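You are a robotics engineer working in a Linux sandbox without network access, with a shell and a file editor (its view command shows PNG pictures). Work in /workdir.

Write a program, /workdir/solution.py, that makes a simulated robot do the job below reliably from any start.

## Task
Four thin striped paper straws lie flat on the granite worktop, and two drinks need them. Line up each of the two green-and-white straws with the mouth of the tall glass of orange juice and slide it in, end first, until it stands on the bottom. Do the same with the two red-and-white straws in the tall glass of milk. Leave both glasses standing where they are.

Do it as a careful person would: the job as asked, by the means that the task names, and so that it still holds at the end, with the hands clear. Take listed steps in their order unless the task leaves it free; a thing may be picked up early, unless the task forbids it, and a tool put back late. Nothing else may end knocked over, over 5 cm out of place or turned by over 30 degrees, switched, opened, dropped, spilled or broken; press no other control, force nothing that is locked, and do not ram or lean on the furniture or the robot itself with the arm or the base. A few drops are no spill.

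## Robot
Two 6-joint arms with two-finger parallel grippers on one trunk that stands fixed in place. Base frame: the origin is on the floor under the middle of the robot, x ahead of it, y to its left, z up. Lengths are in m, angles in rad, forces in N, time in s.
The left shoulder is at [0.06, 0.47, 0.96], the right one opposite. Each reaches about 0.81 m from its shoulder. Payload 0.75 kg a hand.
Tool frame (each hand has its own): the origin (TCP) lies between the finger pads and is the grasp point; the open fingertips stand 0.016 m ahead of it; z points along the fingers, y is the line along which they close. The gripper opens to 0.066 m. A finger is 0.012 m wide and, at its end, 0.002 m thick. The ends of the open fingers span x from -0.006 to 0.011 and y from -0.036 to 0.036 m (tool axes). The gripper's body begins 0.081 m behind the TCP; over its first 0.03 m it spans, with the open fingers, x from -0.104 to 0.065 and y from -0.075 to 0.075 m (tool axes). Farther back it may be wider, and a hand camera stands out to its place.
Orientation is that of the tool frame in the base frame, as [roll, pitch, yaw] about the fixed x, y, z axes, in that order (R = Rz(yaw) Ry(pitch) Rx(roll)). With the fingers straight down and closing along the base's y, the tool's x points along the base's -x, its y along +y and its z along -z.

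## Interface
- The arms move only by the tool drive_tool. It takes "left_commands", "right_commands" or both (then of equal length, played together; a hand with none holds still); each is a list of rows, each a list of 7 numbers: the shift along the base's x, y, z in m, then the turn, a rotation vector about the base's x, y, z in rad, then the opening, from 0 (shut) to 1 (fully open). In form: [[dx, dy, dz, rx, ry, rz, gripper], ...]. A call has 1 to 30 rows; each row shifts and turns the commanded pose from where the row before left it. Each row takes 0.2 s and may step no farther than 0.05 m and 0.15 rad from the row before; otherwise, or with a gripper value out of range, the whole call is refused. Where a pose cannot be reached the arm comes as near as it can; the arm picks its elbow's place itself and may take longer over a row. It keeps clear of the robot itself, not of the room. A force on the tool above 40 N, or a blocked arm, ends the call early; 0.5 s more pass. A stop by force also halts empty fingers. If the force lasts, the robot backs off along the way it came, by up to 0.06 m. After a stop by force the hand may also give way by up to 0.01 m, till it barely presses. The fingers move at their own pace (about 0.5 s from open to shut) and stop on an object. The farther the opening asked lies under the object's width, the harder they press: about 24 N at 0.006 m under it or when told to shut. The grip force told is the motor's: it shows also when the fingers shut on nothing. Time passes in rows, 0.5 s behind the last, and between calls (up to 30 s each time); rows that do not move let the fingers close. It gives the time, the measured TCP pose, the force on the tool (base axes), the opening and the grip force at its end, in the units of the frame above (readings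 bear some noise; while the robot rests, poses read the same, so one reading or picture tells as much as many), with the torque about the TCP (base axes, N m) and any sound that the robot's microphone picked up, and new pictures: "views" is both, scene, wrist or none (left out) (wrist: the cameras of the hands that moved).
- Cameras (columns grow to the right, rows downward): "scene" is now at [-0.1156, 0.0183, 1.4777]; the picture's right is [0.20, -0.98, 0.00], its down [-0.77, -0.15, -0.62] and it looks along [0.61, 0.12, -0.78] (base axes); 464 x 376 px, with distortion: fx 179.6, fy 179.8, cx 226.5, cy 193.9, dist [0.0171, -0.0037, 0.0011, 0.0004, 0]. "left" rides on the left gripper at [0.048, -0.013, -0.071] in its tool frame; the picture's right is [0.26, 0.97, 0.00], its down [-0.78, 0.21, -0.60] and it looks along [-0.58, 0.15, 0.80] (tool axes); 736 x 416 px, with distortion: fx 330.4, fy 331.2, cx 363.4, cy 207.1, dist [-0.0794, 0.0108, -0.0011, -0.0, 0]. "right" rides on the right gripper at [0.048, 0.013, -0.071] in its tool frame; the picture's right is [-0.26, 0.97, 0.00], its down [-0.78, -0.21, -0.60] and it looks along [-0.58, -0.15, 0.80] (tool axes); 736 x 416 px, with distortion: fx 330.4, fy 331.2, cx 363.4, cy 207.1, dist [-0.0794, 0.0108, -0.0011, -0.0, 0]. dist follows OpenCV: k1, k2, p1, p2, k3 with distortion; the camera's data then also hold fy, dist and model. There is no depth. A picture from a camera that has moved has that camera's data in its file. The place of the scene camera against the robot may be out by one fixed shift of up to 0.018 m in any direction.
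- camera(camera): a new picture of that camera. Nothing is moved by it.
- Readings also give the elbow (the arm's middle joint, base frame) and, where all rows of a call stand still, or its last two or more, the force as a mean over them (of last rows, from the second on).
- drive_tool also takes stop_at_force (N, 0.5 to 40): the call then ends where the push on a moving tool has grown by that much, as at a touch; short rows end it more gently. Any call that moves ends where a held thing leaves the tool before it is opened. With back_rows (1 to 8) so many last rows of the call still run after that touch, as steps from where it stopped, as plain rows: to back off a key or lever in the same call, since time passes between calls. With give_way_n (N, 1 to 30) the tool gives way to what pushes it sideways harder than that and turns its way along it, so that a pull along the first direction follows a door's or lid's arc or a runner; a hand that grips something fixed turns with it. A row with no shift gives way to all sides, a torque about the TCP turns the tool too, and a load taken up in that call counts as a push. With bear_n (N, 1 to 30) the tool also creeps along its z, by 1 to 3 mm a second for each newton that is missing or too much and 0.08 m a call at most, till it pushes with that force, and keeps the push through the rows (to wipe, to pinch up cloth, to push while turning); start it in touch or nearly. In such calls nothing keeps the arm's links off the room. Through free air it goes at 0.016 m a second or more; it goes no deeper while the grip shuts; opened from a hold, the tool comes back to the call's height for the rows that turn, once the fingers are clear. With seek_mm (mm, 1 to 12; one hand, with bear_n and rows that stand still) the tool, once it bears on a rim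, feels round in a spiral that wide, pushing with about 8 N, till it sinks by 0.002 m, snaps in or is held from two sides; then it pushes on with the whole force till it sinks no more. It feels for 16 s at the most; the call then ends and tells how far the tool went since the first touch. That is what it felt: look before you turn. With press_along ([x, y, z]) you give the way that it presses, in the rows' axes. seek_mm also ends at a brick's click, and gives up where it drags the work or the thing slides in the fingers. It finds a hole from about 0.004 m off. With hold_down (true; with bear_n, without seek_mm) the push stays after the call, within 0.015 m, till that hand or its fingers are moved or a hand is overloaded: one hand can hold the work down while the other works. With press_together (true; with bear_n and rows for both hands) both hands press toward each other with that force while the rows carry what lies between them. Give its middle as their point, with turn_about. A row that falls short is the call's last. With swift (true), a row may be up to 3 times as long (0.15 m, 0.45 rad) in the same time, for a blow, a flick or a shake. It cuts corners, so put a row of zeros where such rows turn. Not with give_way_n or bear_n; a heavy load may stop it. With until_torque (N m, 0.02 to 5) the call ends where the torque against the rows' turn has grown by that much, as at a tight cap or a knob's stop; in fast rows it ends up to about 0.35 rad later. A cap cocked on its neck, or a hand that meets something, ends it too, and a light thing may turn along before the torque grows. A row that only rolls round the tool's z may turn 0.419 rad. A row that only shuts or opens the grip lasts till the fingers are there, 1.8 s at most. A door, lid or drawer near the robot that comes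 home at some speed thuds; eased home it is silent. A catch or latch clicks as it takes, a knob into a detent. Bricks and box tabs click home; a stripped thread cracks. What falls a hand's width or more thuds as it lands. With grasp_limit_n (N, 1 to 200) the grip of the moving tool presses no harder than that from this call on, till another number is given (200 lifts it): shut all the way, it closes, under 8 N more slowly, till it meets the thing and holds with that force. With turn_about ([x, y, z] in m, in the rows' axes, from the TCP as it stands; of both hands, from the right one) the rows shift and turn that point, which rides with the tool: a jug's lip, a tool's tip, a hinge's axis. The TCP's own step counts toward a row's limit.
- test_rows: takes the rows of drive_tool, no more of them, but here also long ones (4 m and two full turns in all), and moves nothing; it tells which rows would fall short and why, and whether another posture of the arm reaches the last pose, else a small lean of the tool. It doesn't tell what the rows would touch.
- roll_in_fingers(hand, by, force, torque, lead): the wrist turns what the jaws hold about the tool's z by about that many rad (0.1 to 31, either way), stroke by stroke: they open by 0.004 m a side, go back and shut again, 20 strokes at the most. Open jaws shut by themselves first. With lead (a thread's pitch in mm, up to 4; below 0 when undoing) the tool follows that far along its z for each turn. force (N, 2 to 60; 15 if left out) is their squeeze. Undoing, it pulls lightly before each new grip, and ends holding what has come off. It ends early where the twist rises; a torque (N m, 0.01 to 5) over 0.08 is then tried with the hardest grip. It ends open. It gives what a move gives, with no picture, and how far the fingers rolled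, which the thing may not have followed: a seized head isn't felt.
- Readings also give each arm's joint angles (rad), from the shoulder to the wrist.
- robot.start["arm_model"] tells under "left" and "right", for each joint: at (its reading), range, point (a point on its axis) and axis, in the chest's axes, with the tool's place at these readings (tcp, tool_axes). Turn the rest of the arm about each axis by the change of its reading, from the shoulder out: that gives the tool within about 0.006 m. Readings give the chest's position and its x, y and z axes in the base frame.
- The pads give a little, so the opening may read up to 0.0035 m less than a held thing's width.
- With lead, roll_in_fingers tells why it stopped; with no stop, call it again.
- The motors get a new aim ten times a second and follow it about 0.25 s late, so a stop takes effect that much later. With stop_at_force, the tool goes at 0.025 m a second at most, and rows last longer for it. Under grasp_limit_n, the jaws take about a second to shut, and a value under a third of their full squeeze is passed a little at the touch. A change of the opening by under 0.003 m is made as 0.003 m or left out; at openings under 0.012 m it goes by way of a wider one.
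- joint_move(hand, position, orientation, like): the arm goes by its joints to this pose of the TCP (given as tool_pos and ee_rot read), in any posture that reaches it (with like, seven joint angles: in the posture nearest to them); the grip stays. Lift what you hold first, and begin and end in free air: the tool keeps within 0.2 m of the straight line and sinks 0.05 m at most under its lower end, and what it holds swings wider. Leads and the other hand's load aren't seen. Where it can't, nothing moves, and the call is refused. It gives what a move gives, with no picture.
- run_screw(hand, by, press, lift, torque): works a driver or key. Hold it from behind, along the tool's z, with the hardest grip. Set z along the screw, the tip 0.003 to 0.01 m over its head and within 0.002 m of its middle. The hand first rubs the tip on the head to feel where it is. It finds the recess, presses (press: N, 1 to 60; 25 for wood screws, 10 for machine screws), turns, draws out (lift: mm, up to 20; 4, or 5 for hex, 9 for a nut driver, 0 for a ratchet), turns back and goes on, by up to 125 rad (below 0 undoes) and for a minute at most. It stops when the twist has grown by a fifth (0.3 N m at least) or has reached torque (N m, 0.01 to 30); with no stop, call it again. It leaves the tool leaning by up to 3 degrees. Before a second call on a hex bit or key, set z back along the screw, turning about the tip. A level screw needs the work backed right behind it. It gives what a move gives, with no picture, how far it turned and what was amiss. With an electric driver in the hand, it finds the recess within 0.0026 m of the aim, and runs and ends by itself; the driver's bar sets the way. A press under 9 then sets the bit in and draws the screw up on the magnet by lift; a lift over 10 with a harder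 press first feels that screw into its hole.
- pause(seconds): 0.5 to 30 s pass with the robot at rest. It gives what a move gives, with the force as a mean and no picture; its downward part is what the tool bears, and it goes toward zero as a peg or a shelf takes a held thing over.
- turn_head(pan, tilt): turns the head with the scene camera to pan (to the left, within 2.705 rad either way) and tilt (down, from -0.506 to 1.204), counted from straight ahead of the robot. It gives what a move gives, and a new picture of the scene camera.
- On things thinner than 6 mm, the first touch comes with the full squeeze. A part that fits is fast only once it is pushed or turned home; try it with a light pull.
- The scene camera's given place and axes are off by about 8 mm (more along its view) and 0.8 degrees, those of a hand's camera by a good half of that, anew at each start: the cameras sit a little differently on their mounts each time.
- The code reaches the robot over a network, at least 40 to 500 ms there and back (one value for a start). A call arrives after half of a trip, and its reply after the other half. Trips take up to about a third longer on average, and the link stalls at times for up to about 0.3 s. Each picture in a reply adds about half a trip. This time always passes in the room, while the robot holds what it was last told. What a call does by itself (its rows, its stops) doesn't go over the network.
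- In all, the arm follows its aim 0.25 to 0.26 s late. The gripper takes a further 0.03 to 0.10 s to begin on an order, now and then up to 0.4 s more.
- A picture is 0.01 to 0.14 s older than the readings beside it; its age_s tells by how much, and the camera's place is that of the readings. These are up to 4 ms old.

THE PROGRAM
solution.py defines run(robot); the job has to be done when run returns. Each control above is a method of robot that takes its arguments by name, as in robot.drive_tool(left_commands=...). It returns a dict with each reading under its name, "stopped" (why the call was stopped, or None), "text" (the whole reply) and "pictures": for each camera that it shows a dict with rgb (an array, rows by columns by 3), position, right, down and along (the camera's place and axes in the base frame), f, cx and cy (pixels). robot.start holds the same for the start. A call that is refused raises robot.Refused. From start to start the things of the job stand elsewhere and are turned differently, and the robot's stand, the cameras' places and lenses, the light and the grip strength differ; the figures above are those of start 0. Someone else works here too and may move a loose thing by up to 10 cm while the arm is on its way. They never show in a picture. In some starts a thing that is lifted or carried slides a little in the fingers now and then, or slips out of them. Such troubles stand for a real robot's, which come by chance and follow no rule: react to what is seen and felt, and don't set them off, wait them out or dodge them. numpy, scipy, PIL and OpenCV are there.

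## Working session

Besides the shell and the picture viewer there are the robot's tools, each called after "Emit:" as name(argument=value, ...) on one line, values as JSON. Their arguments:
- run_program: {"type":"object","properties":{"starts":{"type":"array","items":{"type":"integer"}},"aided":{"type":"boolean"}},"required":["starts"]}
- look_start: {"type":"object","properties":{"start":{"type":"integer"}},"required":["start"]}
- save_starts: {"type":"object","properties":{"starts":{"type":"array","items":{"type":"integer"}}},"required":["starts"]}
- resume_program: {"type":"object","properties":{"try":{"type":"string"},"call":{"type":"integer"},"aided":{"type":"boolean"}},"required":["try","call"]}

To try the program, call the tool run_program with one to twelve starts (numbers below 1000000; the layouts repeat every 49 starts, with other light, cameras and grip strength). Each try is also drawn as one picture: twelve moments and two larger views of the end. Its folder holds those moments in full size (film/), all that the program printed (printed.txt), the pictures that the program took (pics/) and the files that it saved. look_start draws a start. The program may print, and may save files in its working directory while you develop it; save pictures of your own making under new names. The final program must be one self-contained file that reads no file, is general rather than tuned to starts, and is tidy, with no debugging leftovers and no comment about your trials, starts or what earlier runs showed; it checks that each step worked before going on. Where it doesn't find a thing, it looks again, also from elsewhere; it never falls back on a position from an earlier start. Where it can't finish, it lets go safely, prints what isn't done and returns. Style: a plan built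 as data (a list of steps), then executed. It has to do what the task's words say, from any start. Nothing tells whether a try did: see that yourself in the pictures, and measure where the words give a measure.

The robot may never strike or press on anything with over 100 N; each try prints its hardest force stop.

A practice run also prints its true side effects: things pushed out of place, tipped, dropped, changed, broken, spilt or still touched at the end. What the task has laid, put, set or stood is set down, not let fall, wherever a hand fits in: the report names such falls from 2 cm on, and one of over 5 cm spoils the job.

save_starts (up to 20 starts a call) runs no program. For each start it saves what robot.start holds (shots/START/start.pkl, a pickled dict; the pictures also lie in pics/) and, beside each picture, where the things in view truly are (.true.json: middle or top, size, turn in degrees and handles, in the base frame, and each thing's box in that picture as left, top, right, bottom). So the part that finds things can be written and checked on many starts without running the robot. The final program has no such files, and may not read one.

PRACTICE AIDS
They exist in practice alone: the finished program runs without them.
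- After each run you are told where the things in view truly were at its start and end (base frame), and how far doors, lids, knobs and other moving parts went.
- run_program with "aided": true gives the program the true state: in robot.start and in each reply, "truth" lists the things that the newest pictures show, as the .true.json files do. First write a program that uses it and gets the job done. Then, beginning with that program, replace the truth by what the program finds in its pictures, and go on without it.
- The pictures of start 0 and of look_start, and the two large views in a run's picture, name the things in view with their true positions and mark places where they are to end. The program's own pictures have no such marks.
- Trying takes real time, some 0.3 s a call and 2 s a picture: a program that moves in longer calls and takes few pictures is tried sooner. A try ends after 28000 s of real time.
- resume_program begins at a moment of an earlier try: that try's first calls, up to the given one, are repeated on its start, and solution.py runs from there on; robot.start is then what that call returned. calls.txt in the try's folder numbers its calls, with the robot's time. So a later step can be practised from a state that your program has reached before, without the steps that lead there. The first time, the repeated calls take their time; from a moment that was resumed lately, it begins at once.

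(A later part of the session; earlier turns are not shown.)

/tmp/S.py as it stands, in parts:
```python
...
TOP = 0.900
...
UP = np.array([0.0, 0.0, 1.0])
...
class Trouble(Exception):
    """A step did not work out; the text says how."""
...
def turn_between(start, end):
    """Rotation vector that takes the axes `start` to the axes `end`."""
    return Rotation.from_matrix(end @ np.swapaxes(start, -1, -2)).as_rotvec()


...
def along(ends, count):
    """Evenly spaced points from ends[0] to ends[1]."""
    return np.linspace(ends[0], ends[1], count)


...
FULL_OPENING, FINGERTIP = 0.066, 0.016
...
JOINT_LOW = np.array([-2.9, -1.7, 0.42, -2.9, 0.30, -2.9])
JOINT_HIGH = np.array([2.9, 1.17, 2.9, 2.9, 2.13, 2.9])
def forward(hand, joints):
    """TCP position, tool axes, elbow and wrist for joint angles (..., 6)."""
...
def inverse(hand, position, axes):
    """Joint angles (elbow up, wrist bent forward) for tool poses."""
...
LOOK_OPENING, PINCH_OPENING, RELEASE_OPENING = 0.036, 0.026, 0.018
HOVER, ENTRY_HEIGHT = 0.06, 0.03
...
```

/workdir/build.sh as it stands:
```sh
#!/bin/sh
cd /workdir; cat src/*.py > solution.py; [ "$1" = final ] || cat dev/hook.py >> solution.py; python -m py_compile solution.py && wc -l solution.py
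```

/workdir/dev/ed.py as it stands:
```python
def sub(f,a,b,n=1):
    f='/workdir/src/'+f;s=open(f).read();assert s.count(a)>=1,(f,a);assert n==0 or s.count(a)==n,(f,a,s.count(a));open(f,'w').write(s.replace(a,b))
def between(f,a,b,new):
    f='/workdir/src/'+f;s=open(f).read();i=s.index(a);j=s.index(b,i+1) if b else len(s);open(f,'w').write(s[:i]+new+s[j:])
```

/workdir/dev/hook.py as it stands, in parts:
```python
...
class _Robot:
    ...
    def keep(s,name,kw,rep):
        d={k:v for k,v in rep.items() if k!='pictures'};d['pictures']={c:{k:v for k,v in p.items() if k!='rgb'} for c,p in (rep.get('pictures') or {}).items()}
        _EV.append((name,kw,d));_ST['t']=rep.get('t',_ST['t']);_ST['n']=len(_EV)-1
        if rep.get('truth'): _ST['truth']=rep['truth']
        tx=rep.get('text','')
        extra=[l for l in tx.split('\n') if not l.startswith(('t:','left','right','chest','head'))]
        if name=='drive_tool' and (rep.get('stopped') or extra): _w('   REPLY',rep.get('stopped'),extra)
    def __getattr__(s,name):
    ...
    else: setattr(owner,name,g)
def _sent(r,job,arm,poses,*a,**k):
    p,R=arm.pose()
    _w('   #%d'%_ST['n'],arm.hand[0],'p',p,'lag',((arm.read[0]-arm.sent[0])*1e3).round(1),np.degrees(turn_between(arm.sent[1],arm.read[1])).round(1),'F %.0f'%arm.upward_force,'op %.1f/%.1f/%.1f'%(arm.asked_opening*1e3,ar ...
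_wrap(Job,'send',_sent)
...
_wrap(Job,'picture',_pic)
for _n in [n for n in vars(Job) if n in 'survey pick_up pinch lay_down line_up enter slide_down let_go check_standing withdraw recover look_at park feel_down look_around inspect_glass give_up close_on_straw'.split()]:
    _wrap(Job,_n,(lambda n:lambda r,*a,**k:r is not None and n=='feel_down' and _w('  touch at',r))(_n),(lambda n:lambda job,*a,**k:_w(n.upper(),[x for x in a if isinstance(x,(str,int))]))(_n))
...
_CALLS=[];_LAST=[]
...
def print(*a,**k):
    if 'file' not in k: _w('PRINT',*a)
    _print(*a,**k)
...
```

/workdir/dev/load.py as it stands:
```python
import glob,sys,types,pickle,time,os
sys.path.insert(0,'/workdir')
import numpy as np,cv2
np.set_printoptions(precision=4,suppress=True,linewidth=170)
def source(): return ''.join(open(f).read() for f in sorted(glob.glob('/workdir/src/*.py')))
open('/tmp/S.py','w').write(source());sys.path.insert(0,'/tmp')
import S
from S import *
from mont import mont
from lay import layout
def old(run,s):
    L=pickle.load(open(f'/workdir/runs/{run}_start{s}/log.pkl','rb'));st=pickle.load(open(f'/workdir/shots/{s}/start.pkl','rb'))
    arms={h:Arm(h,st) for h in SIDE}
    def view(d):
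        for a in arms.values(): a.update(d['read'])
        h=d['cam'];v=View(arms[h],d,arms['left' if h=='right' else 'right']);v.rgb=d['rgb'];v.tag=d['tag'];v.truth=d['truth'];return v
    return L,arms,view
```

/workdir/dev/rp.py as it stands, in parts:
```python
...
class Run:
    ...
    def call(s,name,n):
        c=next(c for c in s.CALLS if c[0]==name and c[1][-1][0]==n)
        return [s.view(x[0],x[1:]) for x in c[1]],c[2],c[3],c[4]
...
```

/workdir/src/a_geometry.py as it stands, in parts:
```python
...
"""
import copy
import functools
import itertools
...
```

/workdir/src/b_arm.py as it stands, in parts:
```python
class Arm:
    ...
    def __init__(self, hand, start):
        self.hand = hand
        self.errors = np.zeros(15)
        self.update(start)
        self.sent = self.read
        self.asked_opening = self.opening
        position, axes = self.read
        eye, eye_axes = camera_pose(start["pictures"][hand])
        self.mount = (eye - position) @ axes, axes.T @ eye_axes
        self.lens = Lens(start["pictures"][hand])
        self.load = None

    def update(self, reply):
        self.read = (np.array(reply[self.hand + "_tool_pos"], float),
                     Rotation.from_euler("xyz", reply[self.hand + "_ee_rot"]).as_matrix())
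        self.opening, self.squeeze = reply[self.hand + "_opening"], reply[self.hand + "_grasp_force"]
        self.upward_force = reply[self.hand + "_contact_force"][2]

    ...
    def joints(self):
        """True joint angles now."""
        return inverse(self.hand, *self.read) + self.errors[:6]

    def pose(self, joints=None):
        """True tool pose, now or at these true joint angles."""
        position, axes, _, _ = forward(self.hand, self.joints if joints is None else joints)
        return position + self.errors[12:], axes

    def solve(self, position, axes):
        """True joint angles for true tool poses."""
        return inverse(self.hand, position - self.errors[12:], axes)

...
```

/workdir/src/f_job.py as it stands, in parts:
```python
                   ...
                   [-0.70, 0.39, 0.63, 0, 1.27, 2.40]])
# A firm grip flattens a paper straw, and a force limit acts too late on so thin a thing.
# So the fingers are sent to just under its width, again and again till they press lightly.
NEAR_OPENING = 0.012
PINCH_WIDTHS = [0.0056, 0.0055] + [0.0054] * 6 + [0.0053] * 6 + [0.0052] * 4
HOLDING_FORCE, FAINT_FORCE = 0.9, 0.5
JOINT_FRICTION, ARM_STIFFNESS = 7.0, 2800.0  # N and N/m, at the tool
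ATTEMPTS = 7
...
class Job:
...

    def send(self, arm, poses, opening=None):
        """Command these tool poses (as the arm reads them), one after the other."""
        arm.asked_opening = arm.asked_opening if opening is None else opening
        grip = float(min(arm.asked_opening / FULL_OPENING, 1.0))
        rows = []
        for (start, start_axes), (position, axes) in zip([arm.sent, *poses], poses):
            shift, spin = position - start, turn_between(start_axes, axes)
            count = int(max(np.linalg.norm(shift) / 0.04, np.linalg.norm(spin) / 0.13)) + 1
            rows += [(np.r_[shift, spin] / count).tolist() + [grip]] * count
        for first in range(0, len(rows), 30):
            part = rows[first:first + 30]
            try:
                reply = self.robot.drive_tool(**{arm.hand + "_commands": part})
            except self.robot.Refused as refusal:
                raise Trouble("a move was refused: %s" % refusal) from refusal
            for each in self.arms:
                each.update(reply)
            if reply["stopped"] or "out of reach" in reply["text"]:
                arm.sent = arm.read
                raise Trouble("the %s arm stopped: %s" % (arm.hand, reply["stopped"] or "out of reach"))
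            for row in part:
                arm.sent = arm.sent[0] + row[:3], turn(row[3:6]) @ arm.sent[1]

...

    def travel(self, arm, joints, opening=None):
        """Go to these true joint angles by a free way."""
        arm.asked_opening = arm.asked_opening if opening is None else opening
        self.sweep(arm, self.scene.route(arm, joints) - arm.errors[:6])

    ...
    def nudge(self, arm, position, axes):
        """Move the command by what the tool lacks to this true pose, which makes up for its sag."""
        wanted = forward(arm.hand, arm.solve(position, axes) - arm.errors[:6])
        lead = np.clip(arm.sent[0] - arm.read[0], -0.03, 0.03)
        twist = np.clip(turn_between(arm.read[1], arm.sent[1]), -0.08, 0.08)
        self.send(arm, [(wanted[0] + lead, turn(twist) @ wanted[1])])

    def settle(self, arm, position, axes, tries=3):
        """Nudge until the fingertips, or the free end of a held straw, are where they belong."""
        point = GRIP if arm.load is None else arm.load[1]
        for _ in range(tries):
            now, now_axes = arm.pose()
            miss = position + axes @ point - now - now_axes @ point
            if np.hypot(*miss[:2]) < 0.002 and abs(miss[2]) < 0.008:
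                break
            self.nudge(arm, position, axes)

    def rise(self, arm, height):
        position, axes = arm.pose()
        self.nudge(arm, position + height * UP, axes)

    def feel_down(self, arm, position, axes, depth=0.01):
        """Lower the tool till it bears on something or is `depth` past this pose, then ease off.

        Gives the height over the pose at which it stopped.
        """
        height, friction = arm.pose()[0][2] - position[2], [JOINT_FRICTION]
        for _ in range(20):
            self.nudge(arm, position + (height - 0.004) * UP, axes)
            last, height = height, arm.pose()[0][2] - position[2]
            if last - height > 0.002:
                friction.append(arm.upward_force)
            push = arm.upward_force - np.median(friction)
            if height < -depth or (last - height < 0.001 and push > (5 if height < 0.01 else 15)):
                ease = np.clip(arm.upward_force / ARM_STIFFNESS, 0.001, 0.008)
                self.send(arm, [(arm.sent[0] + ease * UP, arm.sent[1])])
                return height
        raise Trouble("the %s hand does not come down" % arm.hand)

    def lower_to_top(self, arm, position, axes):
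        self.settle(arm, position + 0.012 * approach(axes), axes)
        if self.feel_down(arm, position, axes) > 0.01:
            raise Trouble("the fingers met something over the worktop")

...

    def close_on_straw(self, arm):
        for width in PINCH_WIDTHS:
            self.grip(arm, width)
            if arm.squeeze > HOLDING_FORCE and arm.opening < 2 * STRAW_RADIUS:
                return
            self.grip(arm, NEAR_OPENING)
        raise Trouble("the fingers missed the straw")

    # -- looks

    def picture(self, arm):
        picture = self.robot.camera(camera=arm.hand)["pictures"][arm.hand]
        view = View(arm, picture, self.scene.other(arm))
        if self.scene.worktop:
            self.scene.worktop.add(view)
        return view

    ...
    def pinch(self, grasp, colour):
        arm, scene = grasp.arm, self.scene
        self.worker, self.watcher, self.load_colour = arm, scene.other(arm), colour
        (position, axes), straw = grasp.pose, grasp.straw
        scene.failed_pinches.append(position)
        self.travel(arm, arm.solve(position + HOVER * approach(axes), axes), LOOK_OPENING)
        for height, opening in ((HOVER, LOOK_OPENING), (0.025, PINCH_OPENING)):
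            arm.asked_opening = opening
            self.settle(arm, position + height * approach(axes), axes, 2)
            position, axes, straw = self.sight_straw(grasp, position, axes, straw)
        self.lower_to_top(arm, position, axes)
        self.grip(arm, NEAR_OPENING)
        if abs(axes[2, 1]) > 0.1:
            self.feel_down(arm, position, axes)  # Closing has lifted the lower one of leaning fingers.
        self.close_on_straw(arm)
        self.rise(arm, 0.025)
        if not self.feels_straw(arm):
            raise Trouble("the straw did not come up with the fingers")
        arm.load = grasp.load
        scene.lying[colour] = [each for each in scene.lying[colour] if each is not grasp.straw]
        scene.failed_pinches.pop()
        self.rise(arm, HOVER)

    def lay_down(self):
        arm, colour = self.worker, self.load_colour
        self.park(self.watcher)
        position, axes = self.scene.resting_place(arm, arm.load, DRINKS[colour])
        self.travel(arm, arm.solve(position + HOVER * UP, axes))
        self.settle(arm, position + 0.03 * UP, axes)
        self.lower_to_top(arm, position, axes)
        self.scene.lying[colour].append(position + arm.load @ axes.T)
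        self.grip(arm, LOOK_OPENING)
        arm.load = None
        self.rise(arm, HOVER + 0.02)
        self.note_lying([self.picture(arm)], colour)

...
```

```bash
cd /workdir/dev && python - <<'E'
from ed import *
sub('b_arm.py','''        self.sent = self.read
        self.asked_opening''','''        # The commanded joint angles; they are only roughly known till the arm is anchored.
        self.sent, self.anchored = self.read_joints, False
        self.asked_opening''')
sub('b_arm.py','''        self.read = (np.array(reply[self.hand + "_tool_pos"], float),
                     Rotation.from_euler("xyz", reply[self.hand + "_ee_rot"]).as_matrix())
''','''        self.read_joints = inverse(self.hand, np.array(reply[self.hand + "_tool_pos"], float),
                                   Rotation.from_euler("xyz", reply[self.hand + "_ee_rot"]).as_matrix())
''')
sub('b_arm.py','position, axes = self.read\n','position, axes, _, _ = forward(hand, self.read_joints)\n')
sub('b_arm.py','return inverse(self.hand, *self.read) + self.errors[:6]','return self.read_joints + self.errors[:6]')
between('f_job.py','# A firm grip flattens','JOINT_FRICTION,','''# A firm grip flattens a paper straw, and a force limit acts too late on so thin a thing.
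# The fingers come to rest within a millimetre of what is asked, so they are sent to the
# straw's width again and again, till they happen to press it lightly.
NEAR_OPENING, PINCH_WIDTH, PINCH_TRIES = 0.013, 0.0056, 40
HOLDING_FORCE, FAINT_FORCE, GRIP_STIFFNESS = 1.0, 0.5, 3800.0
''')
between('f_job.py','    def send(','    def travel(','''    def call(self, control, **arguments):
        try:
            reply = getattr(self.robot, control)(**arguments)
        except self.robot.Refused as refusal:
            raise Trouble("a move was refused: %s" % refusal) from refusal
        for arm in self.arms:
            arm.update(reply)
        return reply

    def anchor(self, arm):
        """Command the arm to where it is, so that its command is known exactly."""
        joints = np.clip(arm.read_joints, JOINT_LOW, JOINT_HIGH)
        position, axes, _, _ = forward(arm.hand, joints)
        reply = self.call("joint_move", hand=arm.hand, position=position.tolist(),
                          orientation=Rotation.from_matrix(axes).as_euler("xyz").tolist(),
                          like=np.insert(joints, 2, 0).tolist())
        arm.sent, arm.anchored = joints, not reply["stopped"]

    def send(self, arm, nodes, opening=None):
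        """Command these joint readings one after the other; the tool goes straight between them."""
        arm.asked_opening = arm.asked_opening if opening is None else opening
        grip = float(min(arm.asked_opening / FULL_OPENING, 1.0))
        nodes = np.clip(nodes, JOINT_LOW - 0.04, JOINT_HIGH + 0.04)
        positions, axes, _, _ = forward(arm.hand, np.vstack([arm.sent, nodes]))
        rows = []
        for shift, spin in zip(np.diff(positions, axis=0), turn_between(axes[:-1], axes[1:])):
            count = int(max(np.linalg.norm(shift) / 0.04, np.linalg.norm(spin) / 0.13)) + 1
            rows += [(np.r_[shift, spin] / count).tolist() + [grip]] * count
        anchored, arm.anchored = arm.anchored, False
        for first in range(0, len(rows), 30):
            arm.sent = arm.read_joints if first else arm.sent
            reply = self.call("drive_tool", **{arm.hand + "_commands": rows[first:first + 30]})
            if reply["stopped"] or "out of reach" in reply["text"]:
                arm.sent = arm.read_joints
                raise Trouble("the %s arm stopped: %s" % (arm.hand, reply["stopped"] or "out of reach"))
        arm.sent, arm.anchored = nodes[-1], anchored

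    def grip(self, arm, opening):
        self.send(arm, [arm.sent], opening)

    def sweep(self, arm, nodes, opening=None):
        """Move evenly through these joint readings, in free air."""
        if not arm.anchored:
            self.anchor(arm)
        between = []
        for last, node in zip([arm.sent, *nodes], nodes):
            positions, axes, _, _ = forward(arm.hand, along([last, node], 41))
            length = np.linalg.norm(np.diff(positions, axis=0), axis=1).max() * 40
            angle = np.linalg.norm(turn_between(axes[:-1], axes[1:]), axis=1).max() * 40
            count = int(max(length / 0.039, angle / 0.128, np.abs(node - last).max() / 0.2)) + 1
            between.extend(along([last, node], count + 1)[1:])
        self.send(arm, between, opening)

''')
between('f_job.py','        wanted = forward(arm.hand, arm.solve(position','    def settle(','''        self.send(arm, [arm.sent + arm.solve(position, axes) - arm.joints])

''')
between('f_job.py','    def rise(','    def feel_down(','''    def rise(self, arm, height):
        """Bring the fingertips straight up to this height over the worktop."""
        position, axes = arm.pose()
        self.nudge(arm, np.r_[position[:2], TOP + FINGERTIP + height], axes)

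''')
sub('f_job.py','''                self.send(arm, [(arm.sent[0] + ease * UP, arm.sent[1])])
''','''                self.nudge(arm, arm.pose()[0] + ease * UP, arm.pose()[1])
''')
between('f_job.py','    def close_on_straw(','    # -- looks','''    def close_on_straw(self, arm):
        width = PINCH_WIDTH
        for _ in range(PINCH_TRIES):
            self.grip(arm, width)
            aim = arm.opening - arm.squeeze / GRIP_STIFFNESS
            if arm.squeeze > HOLDING_FORCE and aim < width - 0.0004:
                return
            if arm.squeeze < FAINT_FORCE and arm.opening < width - 0.0006:
                width = arm.opening + 0.0002  # The straw is thinner than thought, or not there.
                if width < 0.0042:
                    break
            self.grip(arm, NEAR_OPENING)
        raise Trouble("the fingers missed the straw")

''')
sub('f_job.py','''        for height, opening in ((HOVER, LOOK_OPENING), (0.025, PINCH_OPENING)):
            arm.asked_opening = opening
''','''        for height in (HOVER, 0.025):
''')
sub('f_job.py','''        self.lower_to_top(arm, position, axes)
        self.grip(arm, NEAR_OPENING)''','''        arm.asked_opening = PINCH_OPENING
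        self.lower_to_top(arm, position, axes)
        self.grip(arm, NEAR_OPENING)''')
sub('f_job.py','''        scene.failed_pinches.pop()
        self.rise(arm, HOVER)''','''        scene.failed_pinches.pop()
        self.rise(arm, HOVER + 0.01)''')
sub('f_job.py','self.rise(arm, HOVER + 0.02)','self.rise(arm, HOVER + 0.01)',2)
E
python - <<'E'
s=open('/workdir/dev/hook.py').read()
s=s.replace("'lag',((arm.read[0]-arm.sent[0])*1e3).round(1),np.degrees(turn_between(arm.sent[1],arm.read[1])).round(1),","'lag',((forward(arm.hand,arm.read_joints)[0]-forward(arm.hand,arm.sent)[0])*1e3).round(1),((arm.read_joints-arm.sent)*1e3).round().astype(int),")
s=s.replace("def _sent(r,job,arm,poses,*a,**k):\n","def _sent(r,job,arm,poses,*a,**k):\n    _CALLS.append(('send',[],(arm.hand,_ST['n'],len(poses),arm.anchored),{},(arm.sent,arm.read_joints,arm.pose()[0])))\n")
s=s.replace("if name=='drive_tool' and (rep.get('stopped') or extra)","extra+=[l for l in tx.split('\\n') if 'out of reach' in l]\n        if name in('drive_tool','joint_move') and (rep.get('stopped') or extra)")
s=s.replace("give_up close_on_straw'","give_up close_on_straw anchor'")
open('/workdir/dev/hook.py','w').write(s)
E
cd /workdir; grep -n "\.read\b" src/*.py dev/rp.py dev/t11.py; ./build.sh; cat dev/t11.py
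```

```text
dev/t11.py:4:    for a in arms: a.read=a.sent=forward(a.hand,mirrored(PARK,a))[:2]
dev/t11.py:25:                    r=sc.route(a,q);a.read=a.sent=forward(a.hand,q)[:2]
dev/t11.py:31:            a.load=None;a.read=a.sent=forward(a.hand,mirrored(PARK,a))[:2]
1565 solution.py
from load import *
def true_scene(s):
    st=pickle.load(open(f'/workdir/shots/{s}/start.pkl','rb'));arms=[Arm(h,st) for h in SIDE]
    for a in arms: a.read=a.sent=forward(a.hand,mirrored(PARK,a))[:2]
    sc=Scene(arms);ST,GL,_=layout(s)
    if len(GL)<2 or len(ST)<4: return None
    E=[np.array(t['centre'])+np.outer([-.0985,.0985],heading(np.radians(t['yaw']))) for t in ST]
    sc.lying={'green':E[:2],'red':E[2:]};sc.glasses={d:np.r_[g['top'][:2],RIM] for d,g in zip(('juice','milk'),GL)}
    P=map_points(MAP_CELLS);sc.worktop=types.SimpleNamespace(room=np.maximum(np.minimum(P[...,0]-.27,.7-P[...,0]),0),to_clutter=np.maximum(.7-P[...,0],0))
    return sc
if __name__=='__main__':
  for s in [int(a) for a in sys.argv[1:]] or range(49):
    sc=true_scene(s)
    if sc is None: continue
    out=f'{s:2d}';t=time.time()
    for c,d in DRINKS.items():
        for k in range(2):
            g=sc.best_grasp(sc.lying[c],d,sc.arms)
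            if g is None: out+=' | NONE';sc.lying[c].pop();continue
            a=g.arm;w=sc.insertion(a,g.load,d);ax=unit(g.load[1]-g.load[0])
            out+=' | %s g%.1f p%3.0f r%3.0f i%.1f'%(a.hand[0],g.cost,np.degrees(np.arcsin(ax[2])),np.degrees(np.arcsin(g.pose[1][2,1])),w.cost)
            sc.lying[c]=[x for x in sc.lying[c] if x is not g.straw]
            try:
                def go(q):
                    r=sc.route(a,q);a.read=a.sent=forward(a.hand,q)[:2]
                a.asked_opening=a.opening=.026;go(a.solve(g.pose[0]+HOVER*UP,g.pose[1]));a.load=g.load;a.asked_opening=a.opening=.005;go(a.solve(*w.pose(g.load,0.)))
                p,R=a.pose();pts=np.r_[glass_outline(sc.glasses[d]),p+along(a.load,7)[2:]@R.T]
                o=sc.other(a);q=sc.viewpoint(o,pts,[a.solve(*w.pose(g.load,1.))]);e,ea=o.camera(q)
                seen=sample(np.float32(~o.finger_mask(.066)),(o.lens.pixels((pts-e)@ea)[None]-1.5)/4).mean();out+=' v%.1f,%.2f'%(seen,np.linalg.norm(e-sc.glasses[d]));sc.route(o,q)
            except Trouble as e: out+=' '+str(e)
            a.load=None;a.read=a.sent=forward(a.hand,mirrored(PARK,a))[:2]
            l=unit(w.leans[1]*[1,1,0]);f=sc.glasses[d]-.026*l+(BOTTOM-RIM)*UP;sc.standing[d].append(np.array([f,f+.197*unit(sc.glasses[d]+.026*l-f)]))
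    print(out,'%.0fs'%(time.time()-t),flush=True)
```

```bash
cd /workdir/dev && python - <<'E'
from ed import *
between('f_job.py','    def call(','    def grip(','''    def move(self, arm, control, **arguments):
        """One call that moves this arm; anything but its plain end is trouble."""
        try:
            reply = getattr(self.robot, control)(**arguments)
            for each in self.arms:
                each.update(reply)
            fault = reply["stopped"] or ("out of reach" if "out of reach" in reply["text"] else None)
        except self.robot.Refused as refusal:
            fault = "refused, %s" % refusal
        if fault:
            arm.sent, arm.anchored = arm.read_joints, False
            raise Trouble("the %s arm stopped: %s" % (arm.hand, fault))

    def anchor(self, arm):
        """Command the arm to where it is, so that its command is known exactly."""
        arm.sent, arm.anchored = np.clip(arm.read_joints, JOINT_LOW, JOINT_HIGH), True
        position, axes, _, _ = forward(arm.hand, arm.sent)
        with contextlib.suppress(Trouble):
            self.move(arm, "joint_move", hand=arm.hand, position=position.tolist(),
                      orientation=Rotation.from_matrix(axes).as_euler("xyz").tolist(),
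                      like=np.insert(arm.sent, 2, 0).tolist())

    def send(self, arm, nodes, opening=None):
        """Command these joint readings one after the other; the tool goes straight between them."""
        arm.asked_opening = arm.asked_opening if opening is None else opening
        grip = float(min(arm.asked_opening / FULL_OPENING, 1.0))
        nodes = np.clip(nodes, JOINT_LOW - 0.04, JOINT_HIGH + 0.04)
        positions, axes, _, _ = forward(arm.hand, np.vstack([arm.sent, nodes]))
        rows = []
        for shift, spin in zip(np.diff(positions, axis=0), turn_between(axes[:-1], axes[1:])):
            count = int(max(np.linalg.norm(shift) / 0.04, np.linalg.norm(spin) / 0.13)) + 1
            rows += [(np.r_[shift, spin] / count).tolist() + [grip]] * count
        for first in range(0, len(rows), 30):
            self.move(arm, "drive_tool", **{arm.hand + "_commands": rows[first:first + 30]})
        arm.sent = nodes[-1]

''')
sub('f_job.py','''        self.send(arm, [arm.sent + arm.solve(position, axes) - arm.joints])
''','''        lack = (arm.solve(position, axes) - arm.joints + np.pi) % (2 * np.pi) - np.pi
        self.send(arm, [arm.sent + lack])
''')
sub('a_geometry.py','import copy\n','import contextlib\nimport copy\n')
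E
sed -i 's/a.read=a.sent=forward(a.hand,mirrored(PARK,a))\[:2\]/a.read_joints=a.sent=mirrored(PARK,a)/; s/a.read=a.sent=forward(a.hand,q)\[:2\]/a.read_joints=a.sent=q/' t11.py; cd ..; ./build.sh
```

```text
1566 solution.py
```

Emit:
run_program(starts=[1,8,31,40,2,3,4,6], aided=true)

```text
start 1: the program ran to its end; ended at 384 s after 260 calls; force stops 0; side effects: none; picture: runs/028_start1/film.png
truly, at the start (base frame, m): paper straw middle [0.381, 0.133, 0.903], turned 173.0 degrees; glass top [0.554, 0.013, 0.914], turned -47.0 degrees; paper straw middle [0.327, 0.049, 0.903], turned -20.0 degrees; paper straw middle [0.374, -0.251, 0.903], turned -94.0 degrees; glass top [0.421, -0.053, 0.914], turned 67.0 degrees; paper straw middle [0.601, -0.175, 0.903], turned 84.0 degrees; tall glass middle [0.421, -0.053, 0.975], turned 67.0 degrees; tall glass middle [0.554, 0.013, 0.975], turned -47.0 degrees; top island storage unit drawer middle [0.502, -0.17, 0.78], slid to 0.0 (shut 0.0, open 0.475); dial middle [0.61, -0.38, 0.948], turned to 0.0 degrees (shut 0.0, open 355.0); kitchen timer middle [0.61, -0.38, 0.917], turned -80.0 degrees
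truly, at the end (base frame, m): paper straw middle [0.54, 0.021, 1.01], turned 3.0 degrees; glass top [0.554, 0.013, 0.914], turned -47.0 degrees; paper straw middle [0.561, -0.004, 1.011], turned 123.0 degrees; paper straw middle [0.428, -0.037, 1.011], turned 57.0 degrees; glass top [0.421, -0.053, 0.914], turned 67.0 degrees; paper straw middle [0.416, -0.072, 1.011], turned 41.0 degrees
truly, parts that move: top island storage unit drawer slides from 0 (shut) to 475 (open) mm: 0 at the start, 0 to 0 on the way, 0 at the end; dial turns from 0 (shut) to 355 (open) degrees: 0 at the start, 0 to 0 on the way, 0 at the end; kitchen scale tare button slides from 0 (shut) to 2 (open) mm: -0 at the start, -0 to -0 on the way, -0 at the end; right island crockery cupboard door turns from 0 (shut) to 108 (open) degrees: 0 at the start, 0 to 0 on the way, 0 at the end; second island storage unit drawer slides from 0 (shut) to 475 (open) mm: 0 at the start, 0 to 0 on the way, 0 at the end; peeler swivel turns from -30 (shut) to 30 (open) degrees: 18.7 at the start, 18.7 to 18.7 on the way, 18.7 at the end

start 8: the program ran to its end; ended at 405 s after 285 calls; force stops 0; side effects: none; picture: runs/028_start8/film.png
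truly, at the start (base frame, m): paper straw middle [0.508, 0.178, 0.903], turned -98.0 degrees; glass top [0.619, 0.117, 0.914], turned -104.0 degrees; paper straw middle [0.402, 0.104, 0.903], turned -122.0 degrees; paper straw middle [0.537, -0.185, 0.903], turned 66.0 degrees; glass top [0.513, -0.029, 0.914], turned 175.0 degrees; paper straw middle [0.633, -0.127, 0.903], turned -76.0 degrees; tall glass middle [0.513, -0.029, 0.975], turned 175.0 degrees; tall glass middle [0.619, 0.117, 0.975], turned -104.0 degrees; top island storage unit drawer middle [0.502, -0.12, 0.78], slid to 0.0 (shut 0.0, open 0.475); dial middle [0.61, -0.33, 0.948], turned to 0.0 degrees (shut 0.0, open 355.0)
truly, at the end (base frame, m): paper straw middle [0.609, 0.105, 1.01], turned 74.0 degrees; glass top [0.619, 0.117, 0.914], turned -104.0 degrees; paper straw middle [0.634, 0.11, 1.01], turned -11.0 degrees; paper straw middle [0.522, -0.015, 1.011], turned -130.0 degrees; glass top [0.513, -0.029, 0.914], turned 175.0 degrees; paper straw middle [0.505, -0.042, 1.009], turned -87.0 degrees
truly, parts that move: top island storage unit drawer slides from 0 (shut) to 475 (open) mm: 0 at the start, 0 to 0 on the way, 0 at the end; dial turns from 0 (shut) to 355 (open) degrees: 0 at the start, 0 to 0 on the way, 0 at the end; kitchen scale tare button slides from 0 (shut) to 2 (open) mm: -0 at the start, -0 to -0 on the way, -0 at the end; second island storage unit drawer slides from 0 (shut) to 475 (open) mm: 0 at the start, 0 to 0 on the way, 0 at the end; peeler swivel turns from -30 (shut) to 30 (open) degrees: 18.7 at the start, 18.7 to 18.7 on the way, 18.7 at the end; third island storage unit drawer slides from 0 (shut) to 475 (open) mm: 0 at the start, 0 to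 0 on the way, 0 at the end
stand red straw 2 in the milk: the straw has shifted in the fingers
stand red straw 2 in the milk: the straw or the glass has shifted
stand red straw 2 in the milk: the straw has shifted in the fingers

start 31: the program ran to its end; ended at 376 s after 283 calls; force stops 0; side effects: straws straw7 broken; picture: runs/028_start31/film.png
truly, at the start (base frame, m): paper straw middle [0.511, 0.231, 0.903], turned 114.0 degrees; glass top [0.675, 0.147, 0.914], turned 27.0 degrees; paper straw middle [0.515, 0.057, 0.903], turned 39.0 degrees; paper straw middle [0.46, -0.119, 0.903], turned -38.0 degrees; glass top [0.658, -0.026, 0.914], turned -91.0 degrees; paper straw middle [0.596, -0.235, 0.903], turned 11.0 degrees; tall glass middle [0.675, 0.147, 0.975], turned 27.0 degrees; tall glass middle [0.658, -0.026, 0.975], turned -91.0 degrees
truly, at the end (base frame, m): paper straw middle [0.691, 0.143, 1.011], turned 1.0 degrees; glass top [0.675, 0.147, 0.914], turned 27.0 degrees; paper straw middle [0.667, 0.134, 1.009], turned 81.0 degrees; paper straw middle [0.669, -0.013, 1.011], turned -143.0 degrees; glass top [0.658, -0.026, 0.914], turned -91.0 degrees; paper straw middle [0.648, -0.038, 1.009], turned 86.0 degrees
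truly, parts that move: dial turns from 0 (shut) to 355 (open) degrees: 0 at the start, 0 to 0 on the way, 0 at the end; right island crockery cupboard door turns from 0 (shut) to 108 (open) degrees: 0 at the start, 0 to 0 on the way, 0 at the end; top island storage unit drawer slides from 0 (shut) to 475 (open) mm: 0 at the start, 0 to 0 on the way, 0 at the end; peeler swivel turns from -30 (shut) to 30 (open) degrees: 18.7 at the start, 18.7 to 18.7 on the way, 18.7 at the end; kitchen scale tare button slides from 0 (shut) to 2 (open) mm: -0 at the start, -0 to -0 on the way, -0 at the end; second island storage unit drawer slides from 0 (shut) to 475 (open) mm: 0 at the start, 0 to 0 on the way, 0 at the end

start 40: the program ran to its end; ended at 425 s after 293 calls; force stops 0; side effects: none; picture: runs/028_start40/film.png
truly, at the start (base frame, m): paper straw middle [0.385, 0.23, 0.903], turned 93.0 degrees; glass top [0.399, 0.064, 0.914], turned 34.0 degrees; paper straw middle [0.438, 0.23, 0.903], turned -84.0 degrees; paper straw middle [0.35, -0.207, 0.903], turned 7.0 degrees; glass top [0.548, -0.043, 0.914], turned -59.0 degrees; paper straw middle [0.564, -0.196, 0.903], turned 179.0 degrees; tall glass middle [0.399, 0.064, 0.975], turned 34.0 degrees; tall glass middle [0.548, -0.043, 0.975], turned -59.0 degrees; top island storage unit drawer middle [0.502, -0.12, 0.78], slid to 0.0 (shut 0.0, open 0.475); dial middle [0.61, -0.33, 0.948], turned to 0.0 degrees (shut 0.0, open 355.0)
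truly, at the end (base frame, m): paper straw middle [0.404, 0.049, 1.01], turned -67.0 degrees; glass top [0.399, 0.064, 0.914], turned 34.0 degrees; paper straw middle [0.385, 0.064, 1.009], turned 20.0 degrees; paper straw middle [0.563, -0.047, 1.01], turned -11.0 degrees; glass top [0.548, -0.043, 0.914], turned -59.0 degrees; paper straw middle [0.536, -0.05, 1.009], turned -112.0 degrees
truly, parts that move: top island storage unit drawer slides from 0 (shut) to 475 (open) mm: 0 at the start, 0 to 0 on the way, 0 at the end; dial turns from 0 (shut) to 355 (open) degrees: 0 at the start, 0 to 0 on the way, 0 at the end; kitchen scale tare button slides from 0 (shut) to 2 (open) mm: -0 at the start, -0 to -0 on the way, -0 at the end; second island storage unit drawer slides from 0 (shut) to 475 (open) mm: 0 at the start, 0 to 0 on the way, 0 at the end; peeler swivel turns from -30 (shut) to 30 (open) degrees: 18.7 at the start, 18.7 to 18.7 on the way, 18.7 at the end
stand red straw 1 in the milk: the straw stopped short of the bottom

start 2: the program ran to its end; ended at 349 s after 248 calls; force stops 0; side effects: none; picture: runs/028_start2/film.png
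truly, at the start (base frame, m): paper straw middle [0.481, 0.298, 0.903], turned -108.0 degrees; glass top [0.552, 0.028, 0.914], turned 29.0 degrees; paper straw middle [0.328, 0.165, 0.903], turned -52.0 degrees; paper straw middle [0.446, -0.073, 0.903], turned -5.0 degrees; glass top [0.658, -0.063, 0.914], turned -34.0 degrees; paper straw middle [0.404, -0.177, 0.903], turned 7.0 degrees; tall glass middle [0.552, 0.028, 0.975], turned 29.0 degrees; top island storage unit drawer middle [0.502, -0.12, 0.78], slid to 0.0 (shut 0.0, open 0.475); tall glass middle [0.658, -0.063, 0.975], turned -34.0 degrees; dial middle [0.61, -0.33, 0.948], turned to 0.0 degrees (shut 0.0, open 355.0); kitchen timer middle [0.61, -0.33, 0.917], turned -80.0 degrees
truly, at the end (base frame, m): paper straw middle [0.56, 0.015, 1.01], turned -58.0 degrees; glass top [0.552, 0.028, 0.914], turned 29.0 degrees; paper straw middle [0.55, 0.044, 1.01], turned -125.0 degrees; paper straw middle [0.653, -0.078, 1.01], turned 51.0 degrees; glass top [0.658, -0.063, 0.914], turned -34.0 degrees; paper straw middle [0.665, -0.047, 1.011], turned -126.0 degrees
truly, parts that move: top island storage unit drawer slides from 0 (shut) to 475 (open) mm: 0 at the start, 0 to 0 on the way, 0 at the end; dial turns from 0 (shut) to 355 (open) degrees: 0 at the start, 0 to 0 on the way, 0 at the end; kitchen scale tare button slides from 0 (shut) to 2 (open) mm: -0 at the start, -0 to -0 on the way, -0 at the end; right island crockery cupboard door turns from 0 (shut) to 108 (open) degrees: 0 at the start, 0 to 0 on the way, 0 at the end; second island storage unit drawer slides from 0 (shut) to 475 (open) mm: 0 at the start, 0 to 0 on the way, 0 at the end; third island storage unit drawer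 slides from 0 (shut) to 475 (open) mm: 0 at the start, 0 to 0 on the way, 0 at the end

start 3: the program ran to its end; ended at 413 s after 284 calls; force stops 0; side effects: none; picture: runs/028_start3/film.png
truly, at the start (base frame, m): paper straw middle [0.55, 0.31, 0.903], turned -9.0 degrees; glass top [0.522, 0.046, 0.914], turned 34.0 degrees; paper straw middle [0.531, 0.196, 0.903], turned 150.0 degrees; paper straw middle [0.341, -0.025, 0.903], turned 85.0 degrees; paper straw middle [0.459, -0.208, 0.903], turned 100.0 degrees; tall glass middle [0.522, 0.046, 0.975], turned 34.0 degrees; top island storage unit drawer middle [0.502, -0.07, 0.78], slid to 0.0 (shut 0.0, open 0.475); tall glass middle [0.634, 0.077, 0.975], turned 45.0 degrees; dial middle [0.61, -0.28, 0.948], turned to 0.0 degrees (shut 0.0, open 355.0); kitchen timer middle [0.61, -0.28, 0.917], turned -80.0 degrees
truly, at the end (base frame, m): paper straw middle [0.509, 0.038, 1.01], turned 56.0 degrees; glass top [0.522, 0.046, 0.914], turned 34.0 degrees; paper straw middle [0.536, 0.038, 1.011], turned -25.0 degrees; paper straw middle [0.646, 0.064, 1.011], turned -50.0 degrees; paper straw middle [0.621, 0.062, 1.012], turned 18.0 degrees
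truly, parts that move: top island storage unit drawer slides from 0 (shut) to 475 (open) mm: 0 at the start, 0 to 0 on the way, 0 at the end; dial turns from 0 (shut) to 355 (open) degrees: 0 at the start, 0 to 0 on the way, 0 at the end; kitchen scale tare button slides from 0 (shut) to 2 (open) mm: -0 at the start, -0 to -0 on the way, -0 at the end; second island storage unit drawer slides from 0 (shut) to 475 (open) mm: 0 at the start, 0 to 0 on the way, 0 at the end; peeler swivel turns from -30 (shut) to 30 (open) degrees: 18.7 at the start, 18.7 to 18.7 on the way, 18.7 at the end
stand red straw 1 in the milk: the left arm stopped: stopped in row 1 (left hand): the held thing left the tool; the commanded pose is now the measured one

start 4: the program ran to its end; ended at 378 s after 275 calls; force stops 0; side effects: none; picture: runs/028_start4/film.png
truly, at the start (base frame, m): paper straw middle [0.471, 0.28, 0.903], turned 60.0 degrees; glass top [0.666, 0.155, 0.914], turned 178.0 degrees; paper straw middle [0.463, -0.004, 0.903], turned 89.0 degrees; paper straw middle [0.389, -0.237, 0.903], turned 64.0 degrees; glass top [0.661, -0.041, 0.914], turned -59.0 degrees; paper straw middle [0.486, -0.319, 0.903], turned -96.0 degrees; tall glass middle [0.661, -0.041, 0.975], turned -59.0 degrees; top island utensil unit drawer middle [0.553, 0.93, 0.78], slid to 0.0 (shut 0.0, open 0.475); top island storage unit drawer middle [0.552, -0.17, 0.78], slid to 0.0 (shut 0.0, open 0.475)
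truly, at the end (base frame, m): paper straw middle [0.682, 0.153, 1.01], turned 178.0 degrees; glass top [0.666, 0.155, 0.914], turned 178.0 degrees; paper straw middle [0.653, 0.145, 1.01], turned -113.0 degrees; paper straw middle [0.67, -0.036, 1.008], turned -168.0 degrees; glass top [0.661, -0.041, 0.914], turned -59.0 degrees; paper straw middle [0.646, -0.049, 1.01], turned 6.0 degrees
truly, parts that move: top island utensil unit drawer slides from 0 (shut) to 475 (open) mm: 0 at the start, 0 to 0 on the way, 0 at the end; top island storage unit drawer slides from 0 (shut) to 475 (open) mm: 0 at the start, 0 to 0 on the way, 0 at the end; dial turns from 0 (shut) to 355 (open) degrees: 0 at the start, 0 to 0 on the way, 0 at the end; kitchen scale tare button slides from 0 (shut) to 2 (open) mm: -0 at the start, -0 to -0 on the way, -0 at the end; second island storage unit drawer slides from 0 (shut) to 475 (open) mm: 0 at the start, 0 to 0 on the way, 0 at the end; peeler swivel turns from -30 (shut) to 30 (open) degrees: 18.7 at the start, 18.7 to 18.7 on the way, 18.7 at the end; third island storage unit drawer slides from 0 (shut) to 475 (open) mm: 0 at the start, 0 to 0 on the way, 0 at the end
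stand red straw 1 in the milk: the right arm stopped: stopped in row 1 (right hand): the held thing left the tool; the commanded pose is now the measured one

start 6: the program ran to its end; ended at 419 s after 317 calls; force stops 0; side effects: none; picture: runs/028_start6/film.png
truly, at the start (base frame, m): paper straw middle [0.439, 0.28, 0.903], turned -93.0 degrees; glass top [0.627, 0.049, 0.914], turned 113.0 degrees; paper straw middle [0.556, 0.269, 0.903], turned 85.0 degrees; paper straw middle [0.393, -0.106, 0.903], turned 58.0 degrees; glass top [0.604, -0.069, 0.914], turned 2.0 degrees; paper straw middle [0.515, -0.254, 0.903], turned -20.0 degrees; tall glass middle [0.604, -0.069, 0.975], turned 2.0 degrees; tall glass middle [0.627, 0.049, 0.975], turned 113.0 degrees; top island storage unit drawer middle [0.552, -0.12, 0.78], slid to 0.0 (shut 0.0, open 0.475)
truly, at the end (base frame, m): paper straw middle [0.641, 0.038, 1.011], turned -18.0 degrees; glass top [0.627, 0.049, 0.914], turned 113.0 degrees; paper straw middle [0.618, 0.036, 1.01], turned 74.0 degrees; paper straw middle [0.611, -0.053, 1.011], turned -125.0 degrees; glass top [0.604, -0.069, 0.914], turned 2.0 degrees; paper straw middle [0.596, -0.085, 1.011], turned 44.0 degrees
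truly, parts that move: top island storage unit drawer slides from 0 (shut) to 475 (open) mm: 0 at the start, 0 to 0 on the way, 0 at the end; dial turns from 0 (shut) to 355 (open) degrees: 0 at the start, 0 to 0 on the way, 0 at the end; kitchen scale tare button slides from 0 (shut) to 2 (open) mm: -0 at the start, -0 to -0 on the way, -0 at the end; peeler swivel turns from -30 (shut) to 30 (open) degrees: 18.7 at the start, 18.7 to 18.7 on the way, 18.7 at the end; second island storage unit drawer slides from 0 (shut) to 475 (open) mm: 0 at the start, 0 to 0 on the way, 0 at the end
stand red straw 2 in the milk: the right arm stopped: stopped in row 1 (right hand): the held thing left the tool; the commanded pose is now the measured one
```

```bash
cd /workdir && cat > dev/closings.py <<'E'
import re,sys,glob
for f in sorted(glob.glob('/workdir/runs/%s_start%s/dev.txt'%(sys.argv[1],sys.argv[2] if len(sys.argv)>2 else '*'))):
    L=open(f).read().split('\n');print(f.split('/')[-2])
    for i,l in enumerate(L):
        if 'CLOSE_ON_STRAW' in l:
            t=[x for x in L[i-4:i] if 'touch at' in x];out=[];z=None;last=None;end=''
            y=[re.search(r'op ([\d.]+)/([\d.]+)/([\d.]+)',m) for m in L[i-5:i]];y=[(float(r[2]),r[3]) for r in y if r];y=y[-1] if y else None
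            for m in L[i+1:]:
                if 'PRINT' in m: end=m.split(':',1)[1][-60:-40] if 'left the tool' in m else m.split(':',1)[1][:40]
                if 'REPLY' in m: continue
                if ' #' not in m and 'miss' not in m or 'PRINT' in m: break
                r=re.search(r'#(\d+) (\w) p \[(.*?)\].*F (\S+) op ([\d.]+)/([\d.]+)/([\d.]+)',m)
                if r and float(r[5])>=10: y=float(r[6]),r[7]
                if r and float(r[5])<10:
                    if z and float(r[3].split()[2])>float(z[2])+.003 and '^' not in out: out.append('^')
                    a=float(r[5]);pre=''
                    if y: pre='[%.1f%s>%.1f]'%(y[0],'' if float(y[1])<.5 else '/'+y[1],2*(y[0]+round((a+12)/2-y[0]))-12);y=None
                    out.append(('%s:'%r[5] if r[5]!=last else '')+pre+'%s/%s'%(r[6],r[7]));z=z or (r[1],r[2],r[3].split()[2],r[4]);last=r[5]
            if z: print('  ',' '.join(z),'T%.1f'%(1e3*float(t[-1].split()[-1])) if t else '','n%d'%len(out),' '.join(out[-9:]),end)
E
python dev/closings.py 028
```

```text
028_start1
   43 l 0.9124 -0 T-2.9 n6 5.6:[13.0>6.0]6.1/0.0 [13.3>6.6]6.5/0.0 [13.3>6.6]5.4/1.4 ^ 5.4/1.1 5.4/1.7 
   94 l 0.915 -1 T-1.3 n8 5.6:[12.6>5.2]5.8/1.7 [12.6>5.2]5.4/0.5 [13.3>6.6]6.5/0.0 [13.3>6.6]6.5/0.0 [12.2>6.4]5.4/1.1 ^ 5.4/1.5 5.4/1.6 
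   151 r 0.9152 3 T-1.3 n4 5.6:[13.3/1.3>6.6]5.4/2.2 ^ 5.4/2.6 5.4/2.6 
   213 r 0.9165 4 T0.8 n6 5.6:[13.3/0.6>6.6]6.8/1.6 [12.6>5.2]5.8/1.4 [12.2>6.4]5.4/2.2 ^ 5.4/2.3 5.4/2.4 
028_start2
   43 l 0.9159 1 T0.1 n6 5.6:[12.9>5.8]5.8/0.6 [12.8>5.6]5.4/0.3 [12.6>5.2]5.4/1.1 ^ 5.4/1.3 5.4/1.3 
   95 l 0.9128 2 T-3.4 n5 5.6:[13.3>6.6]6.6/0.5 [13.4>4.8]5.3/2.1 ^ 5.3/1.1 5.3/1.7 
   148 r 0.913 0 T-3.1 n6 5.6:[12.9>5.8]5.8/0.7 [12.6>5.2]5.4/1.0 [13.4>4.8]5.4/1.5 ^ 5.4/1.9 5.4/1.3 
   199 r 0.9149 2 T-0.9 n7 5.6:[13.1>6.2]6.3/0.9 [13.1>6.2]6.1/0.0 [13.3>6.6]6.5/0.0 [13.4>4.8]5.3/1.7 ^ 5.3/2.0 5.3/1.5 
028_start3
   43 l 0.9128 7 T-3.0 n9 5.6:[13.9/3.2>5.8]5.9/0.5 [12.5>5.0]6.1/2.3 [13.1>6.2]6.5/0.0 [12.9>5.8]7.0/2.4 [12.9>5.8]5.9/0.2 [12.3>4.6]5.3/2.1 ^ 5.3/1.9 5.3/2.2 
   105 l 0.9159 4 T-0.1 n8 5.6:[12.9/1.2>5.8]6.3/1.3 [12.9>5.8]6.3/0.5 [13.1>6.2]6.5/1.4 [12.5>5.0]5.5/0.9 [13.3>6.6]5.3/2.0 ^ 5.3/2.1 5.3/2.1 
   182 l 0.9138 6 T-2.5 n6 5.6:[12.5>5.0]5.5/0.6 [13.1>6.2]6.5/0.6 [13.5/0.6>5.0]5.3/1.3 ^ 5.3/1.6 5.3/1.4 
   238 r 0.9135 5 T-2.5 n6 5.6:[12.9>5.8]6.1/1.0 [12.7>5.4]5.5/0.6 [12.3>4.6]5.3/1.9 ^ 5.3/2.2 5.3/2.0 
028_start31
   42 l 0.9156 5 T-0.5 n5 5.6:[12.9>5.8]5.9/0.4 [12.6>5.2]5.6/1.6 ^ 5.3/1.2 5.6/1.1 
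   99 l 0.9162 5 T1.1 n19 [12.3>4.6]4.9/0.0 5.1:[11.5>5.0]4.9/0.1 [11.9>5.8]5.6/0.0 [12.6>5.2]4.9/0.1 [11.5>5.0]5.3/0.1 [12.3>4.6]4.6/1.2 ^ 4.6/2.1 4.6/1.9 
   185 r 0.9149 8 T-0.9 n6 5.6:[14.0/2.7>6.0]6.6/2.8 [11.5>5.0]5.6/0.8 [11.5>5.0]5.6/2.8 ^ 5.3/1.4 5.3/1.6 
   235 r 0.915 4 T-1.3 n7 5.6:[12.9/1.1>5.8]6.3/0.6 [12.9>5.8]6.3/0.3 [12.9>5.8]6.6/1.0 [12.3>4.6]5.3/1.7 ^ 5.3/2.3 5.3/1.9 
028_start4
   42 l 0.9156 11 T-0.3 n6 5.6:[13.8/1.2>5.6]6.6/2.6 [12.6>5.2]5.4/0.9 [13.5>5.0]5.4/1.1 ^ 5.4/1.3 5.4/1.4 
   98 l 0.9163 1 T0.2 n6 5.6:[12.9>5.8]6.0/0.5 [12.6>5.2]5.4/0.0 [13.2>6.4]5.4/2.0 ^ 5.4/2.4 5.4/2.1 
   149 r 0.9172 3 T0.9 n4 5.6:[13.5>5.0]5.7/2.5 ^ 5.4/2.3 5.4/2.3 
   230 r 0.9168 5 T0.7 n5 5.6:[12.6>5.2]5.7/0.8 [12.6>5.2]5.4/1.2 ^ 5.4/0.8 5.4/0.9 
028_start40
   40 l 0.9135 3 T-2.1 n8 5.6:[13.2/0.8>6.4]6.6/0.5 [12.5/1.0>5.0]5.6/1.4 [13.5>5.0]5.6/0.5 [13.2>6.4]6.3/0.0 [13.5/0.6>5.0]5.3/2.0 ^ 5.3/2.0 5.3/1.2 
   90 l 0.9154 2 T-0.0 n4 5.6:[12.5>5.0]5.6/1.7 ^ 5.6/1.5 5.6/2.0 
   140 r 0.9131 5 T-2.9 n11 [12.5>5.0]5.6/0.4 [12.2>6.4]6.3/0.1 [13.2>6.4]5.9/0.1 [12.5>5.0]5.6/0.4 [12.9>5.8]5.9/0.0 [12.5>5.0]5.3/1.9 ^ 5.3/1.2 5.3/0.9 
   234 r 0.9174 2 T1.6 n14 [13.2>6.4]5.9/0.0 [12.5>5.0]5.3/0.3 [13.2>6.4]6.3/0.0 [12.9>5.8]5.6/0.1 [12.5>5.0]5.6/1.2 [12.5>5.0]5.3/1.6 ^ 5.3/1.6 5.3/1.1 
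028_start6
   42 l 0.9144 4 T-1.9 n7 5.6:[12.9>5.8]6.3/0.5 [12.9>5.8]5.9/0.3 [12.9>5.8]5.6/0.1 [12.5>5.0]5.3/1.6 ^ 5.3/2.0 5.3/1.4 
   99 l 0.917 -2 T-0.2 n9 5.6:[12.9>5.8]5.9/0.1 [12.9>5.8]5.9/0.1 [12.9>5.8]5.6/0.4 [12.5>5.0]5.6/1.4 [12.5>5.0]5.6/1.2 [12.2>6.4]5.3/1.9 ^ 5.3/1.8 5.3/2.2 
   159 r 0.9139 3 T-2.0 n20 [12.2>6.4]6.6/0.0 [12.2>6.4]6.6/0.1 [12.2>6.4]6.6/0.2 [12.5>5.0]5.6/0.8 [13.2>6.4]6.6/0.7 [12.5>5.0]5.6/2.5 ^ 5.3/1.7 5.3/1.8 
   241 r 0.9146 10 T-1.4 n4 5.6:[13.5/1.4>5.0]5.6/3.7 ^ 5.6/2.5 5.6/2.7 
028_start8
   43 l 0.917 1 T0.9 n9 5.6:[13.0>6.0]5.8/0.6 [13.0/1.1>6.0]6.1/0.1 [13.1>6.2]6.1/0.0 [13.1>6.2]6.2/0.0 [13.1>6.2]6.6/0.2 [13.4>4.8]5.4/1.2 ^ 5.4/0.8 5.4/1.4 
   102 l 0.9156 4 T-0.5 n5 5.6:[13.1/1.1>6.2]6.7/1.0 [12.5>5.0]5.4/1.5 ^ 5.4/1.2 5.4/1.4 
   154 r 0.9162 8 T-0.2 n5 5.6:[13.0/0.5>6.0]6.7/3.0 [12.5>5.0]5.6/1.9 ^ 5.4/1.1 5.4/2.0 
   207 r 0.9193 -1 T5.3 n6 5.6:[12.5>5.0]5.4/0.5 [13.1>6.2]6.1/0.0 [12.5>5.0]5.1/1.2 ^ 5.1/1.4 5.1/1.7 
```

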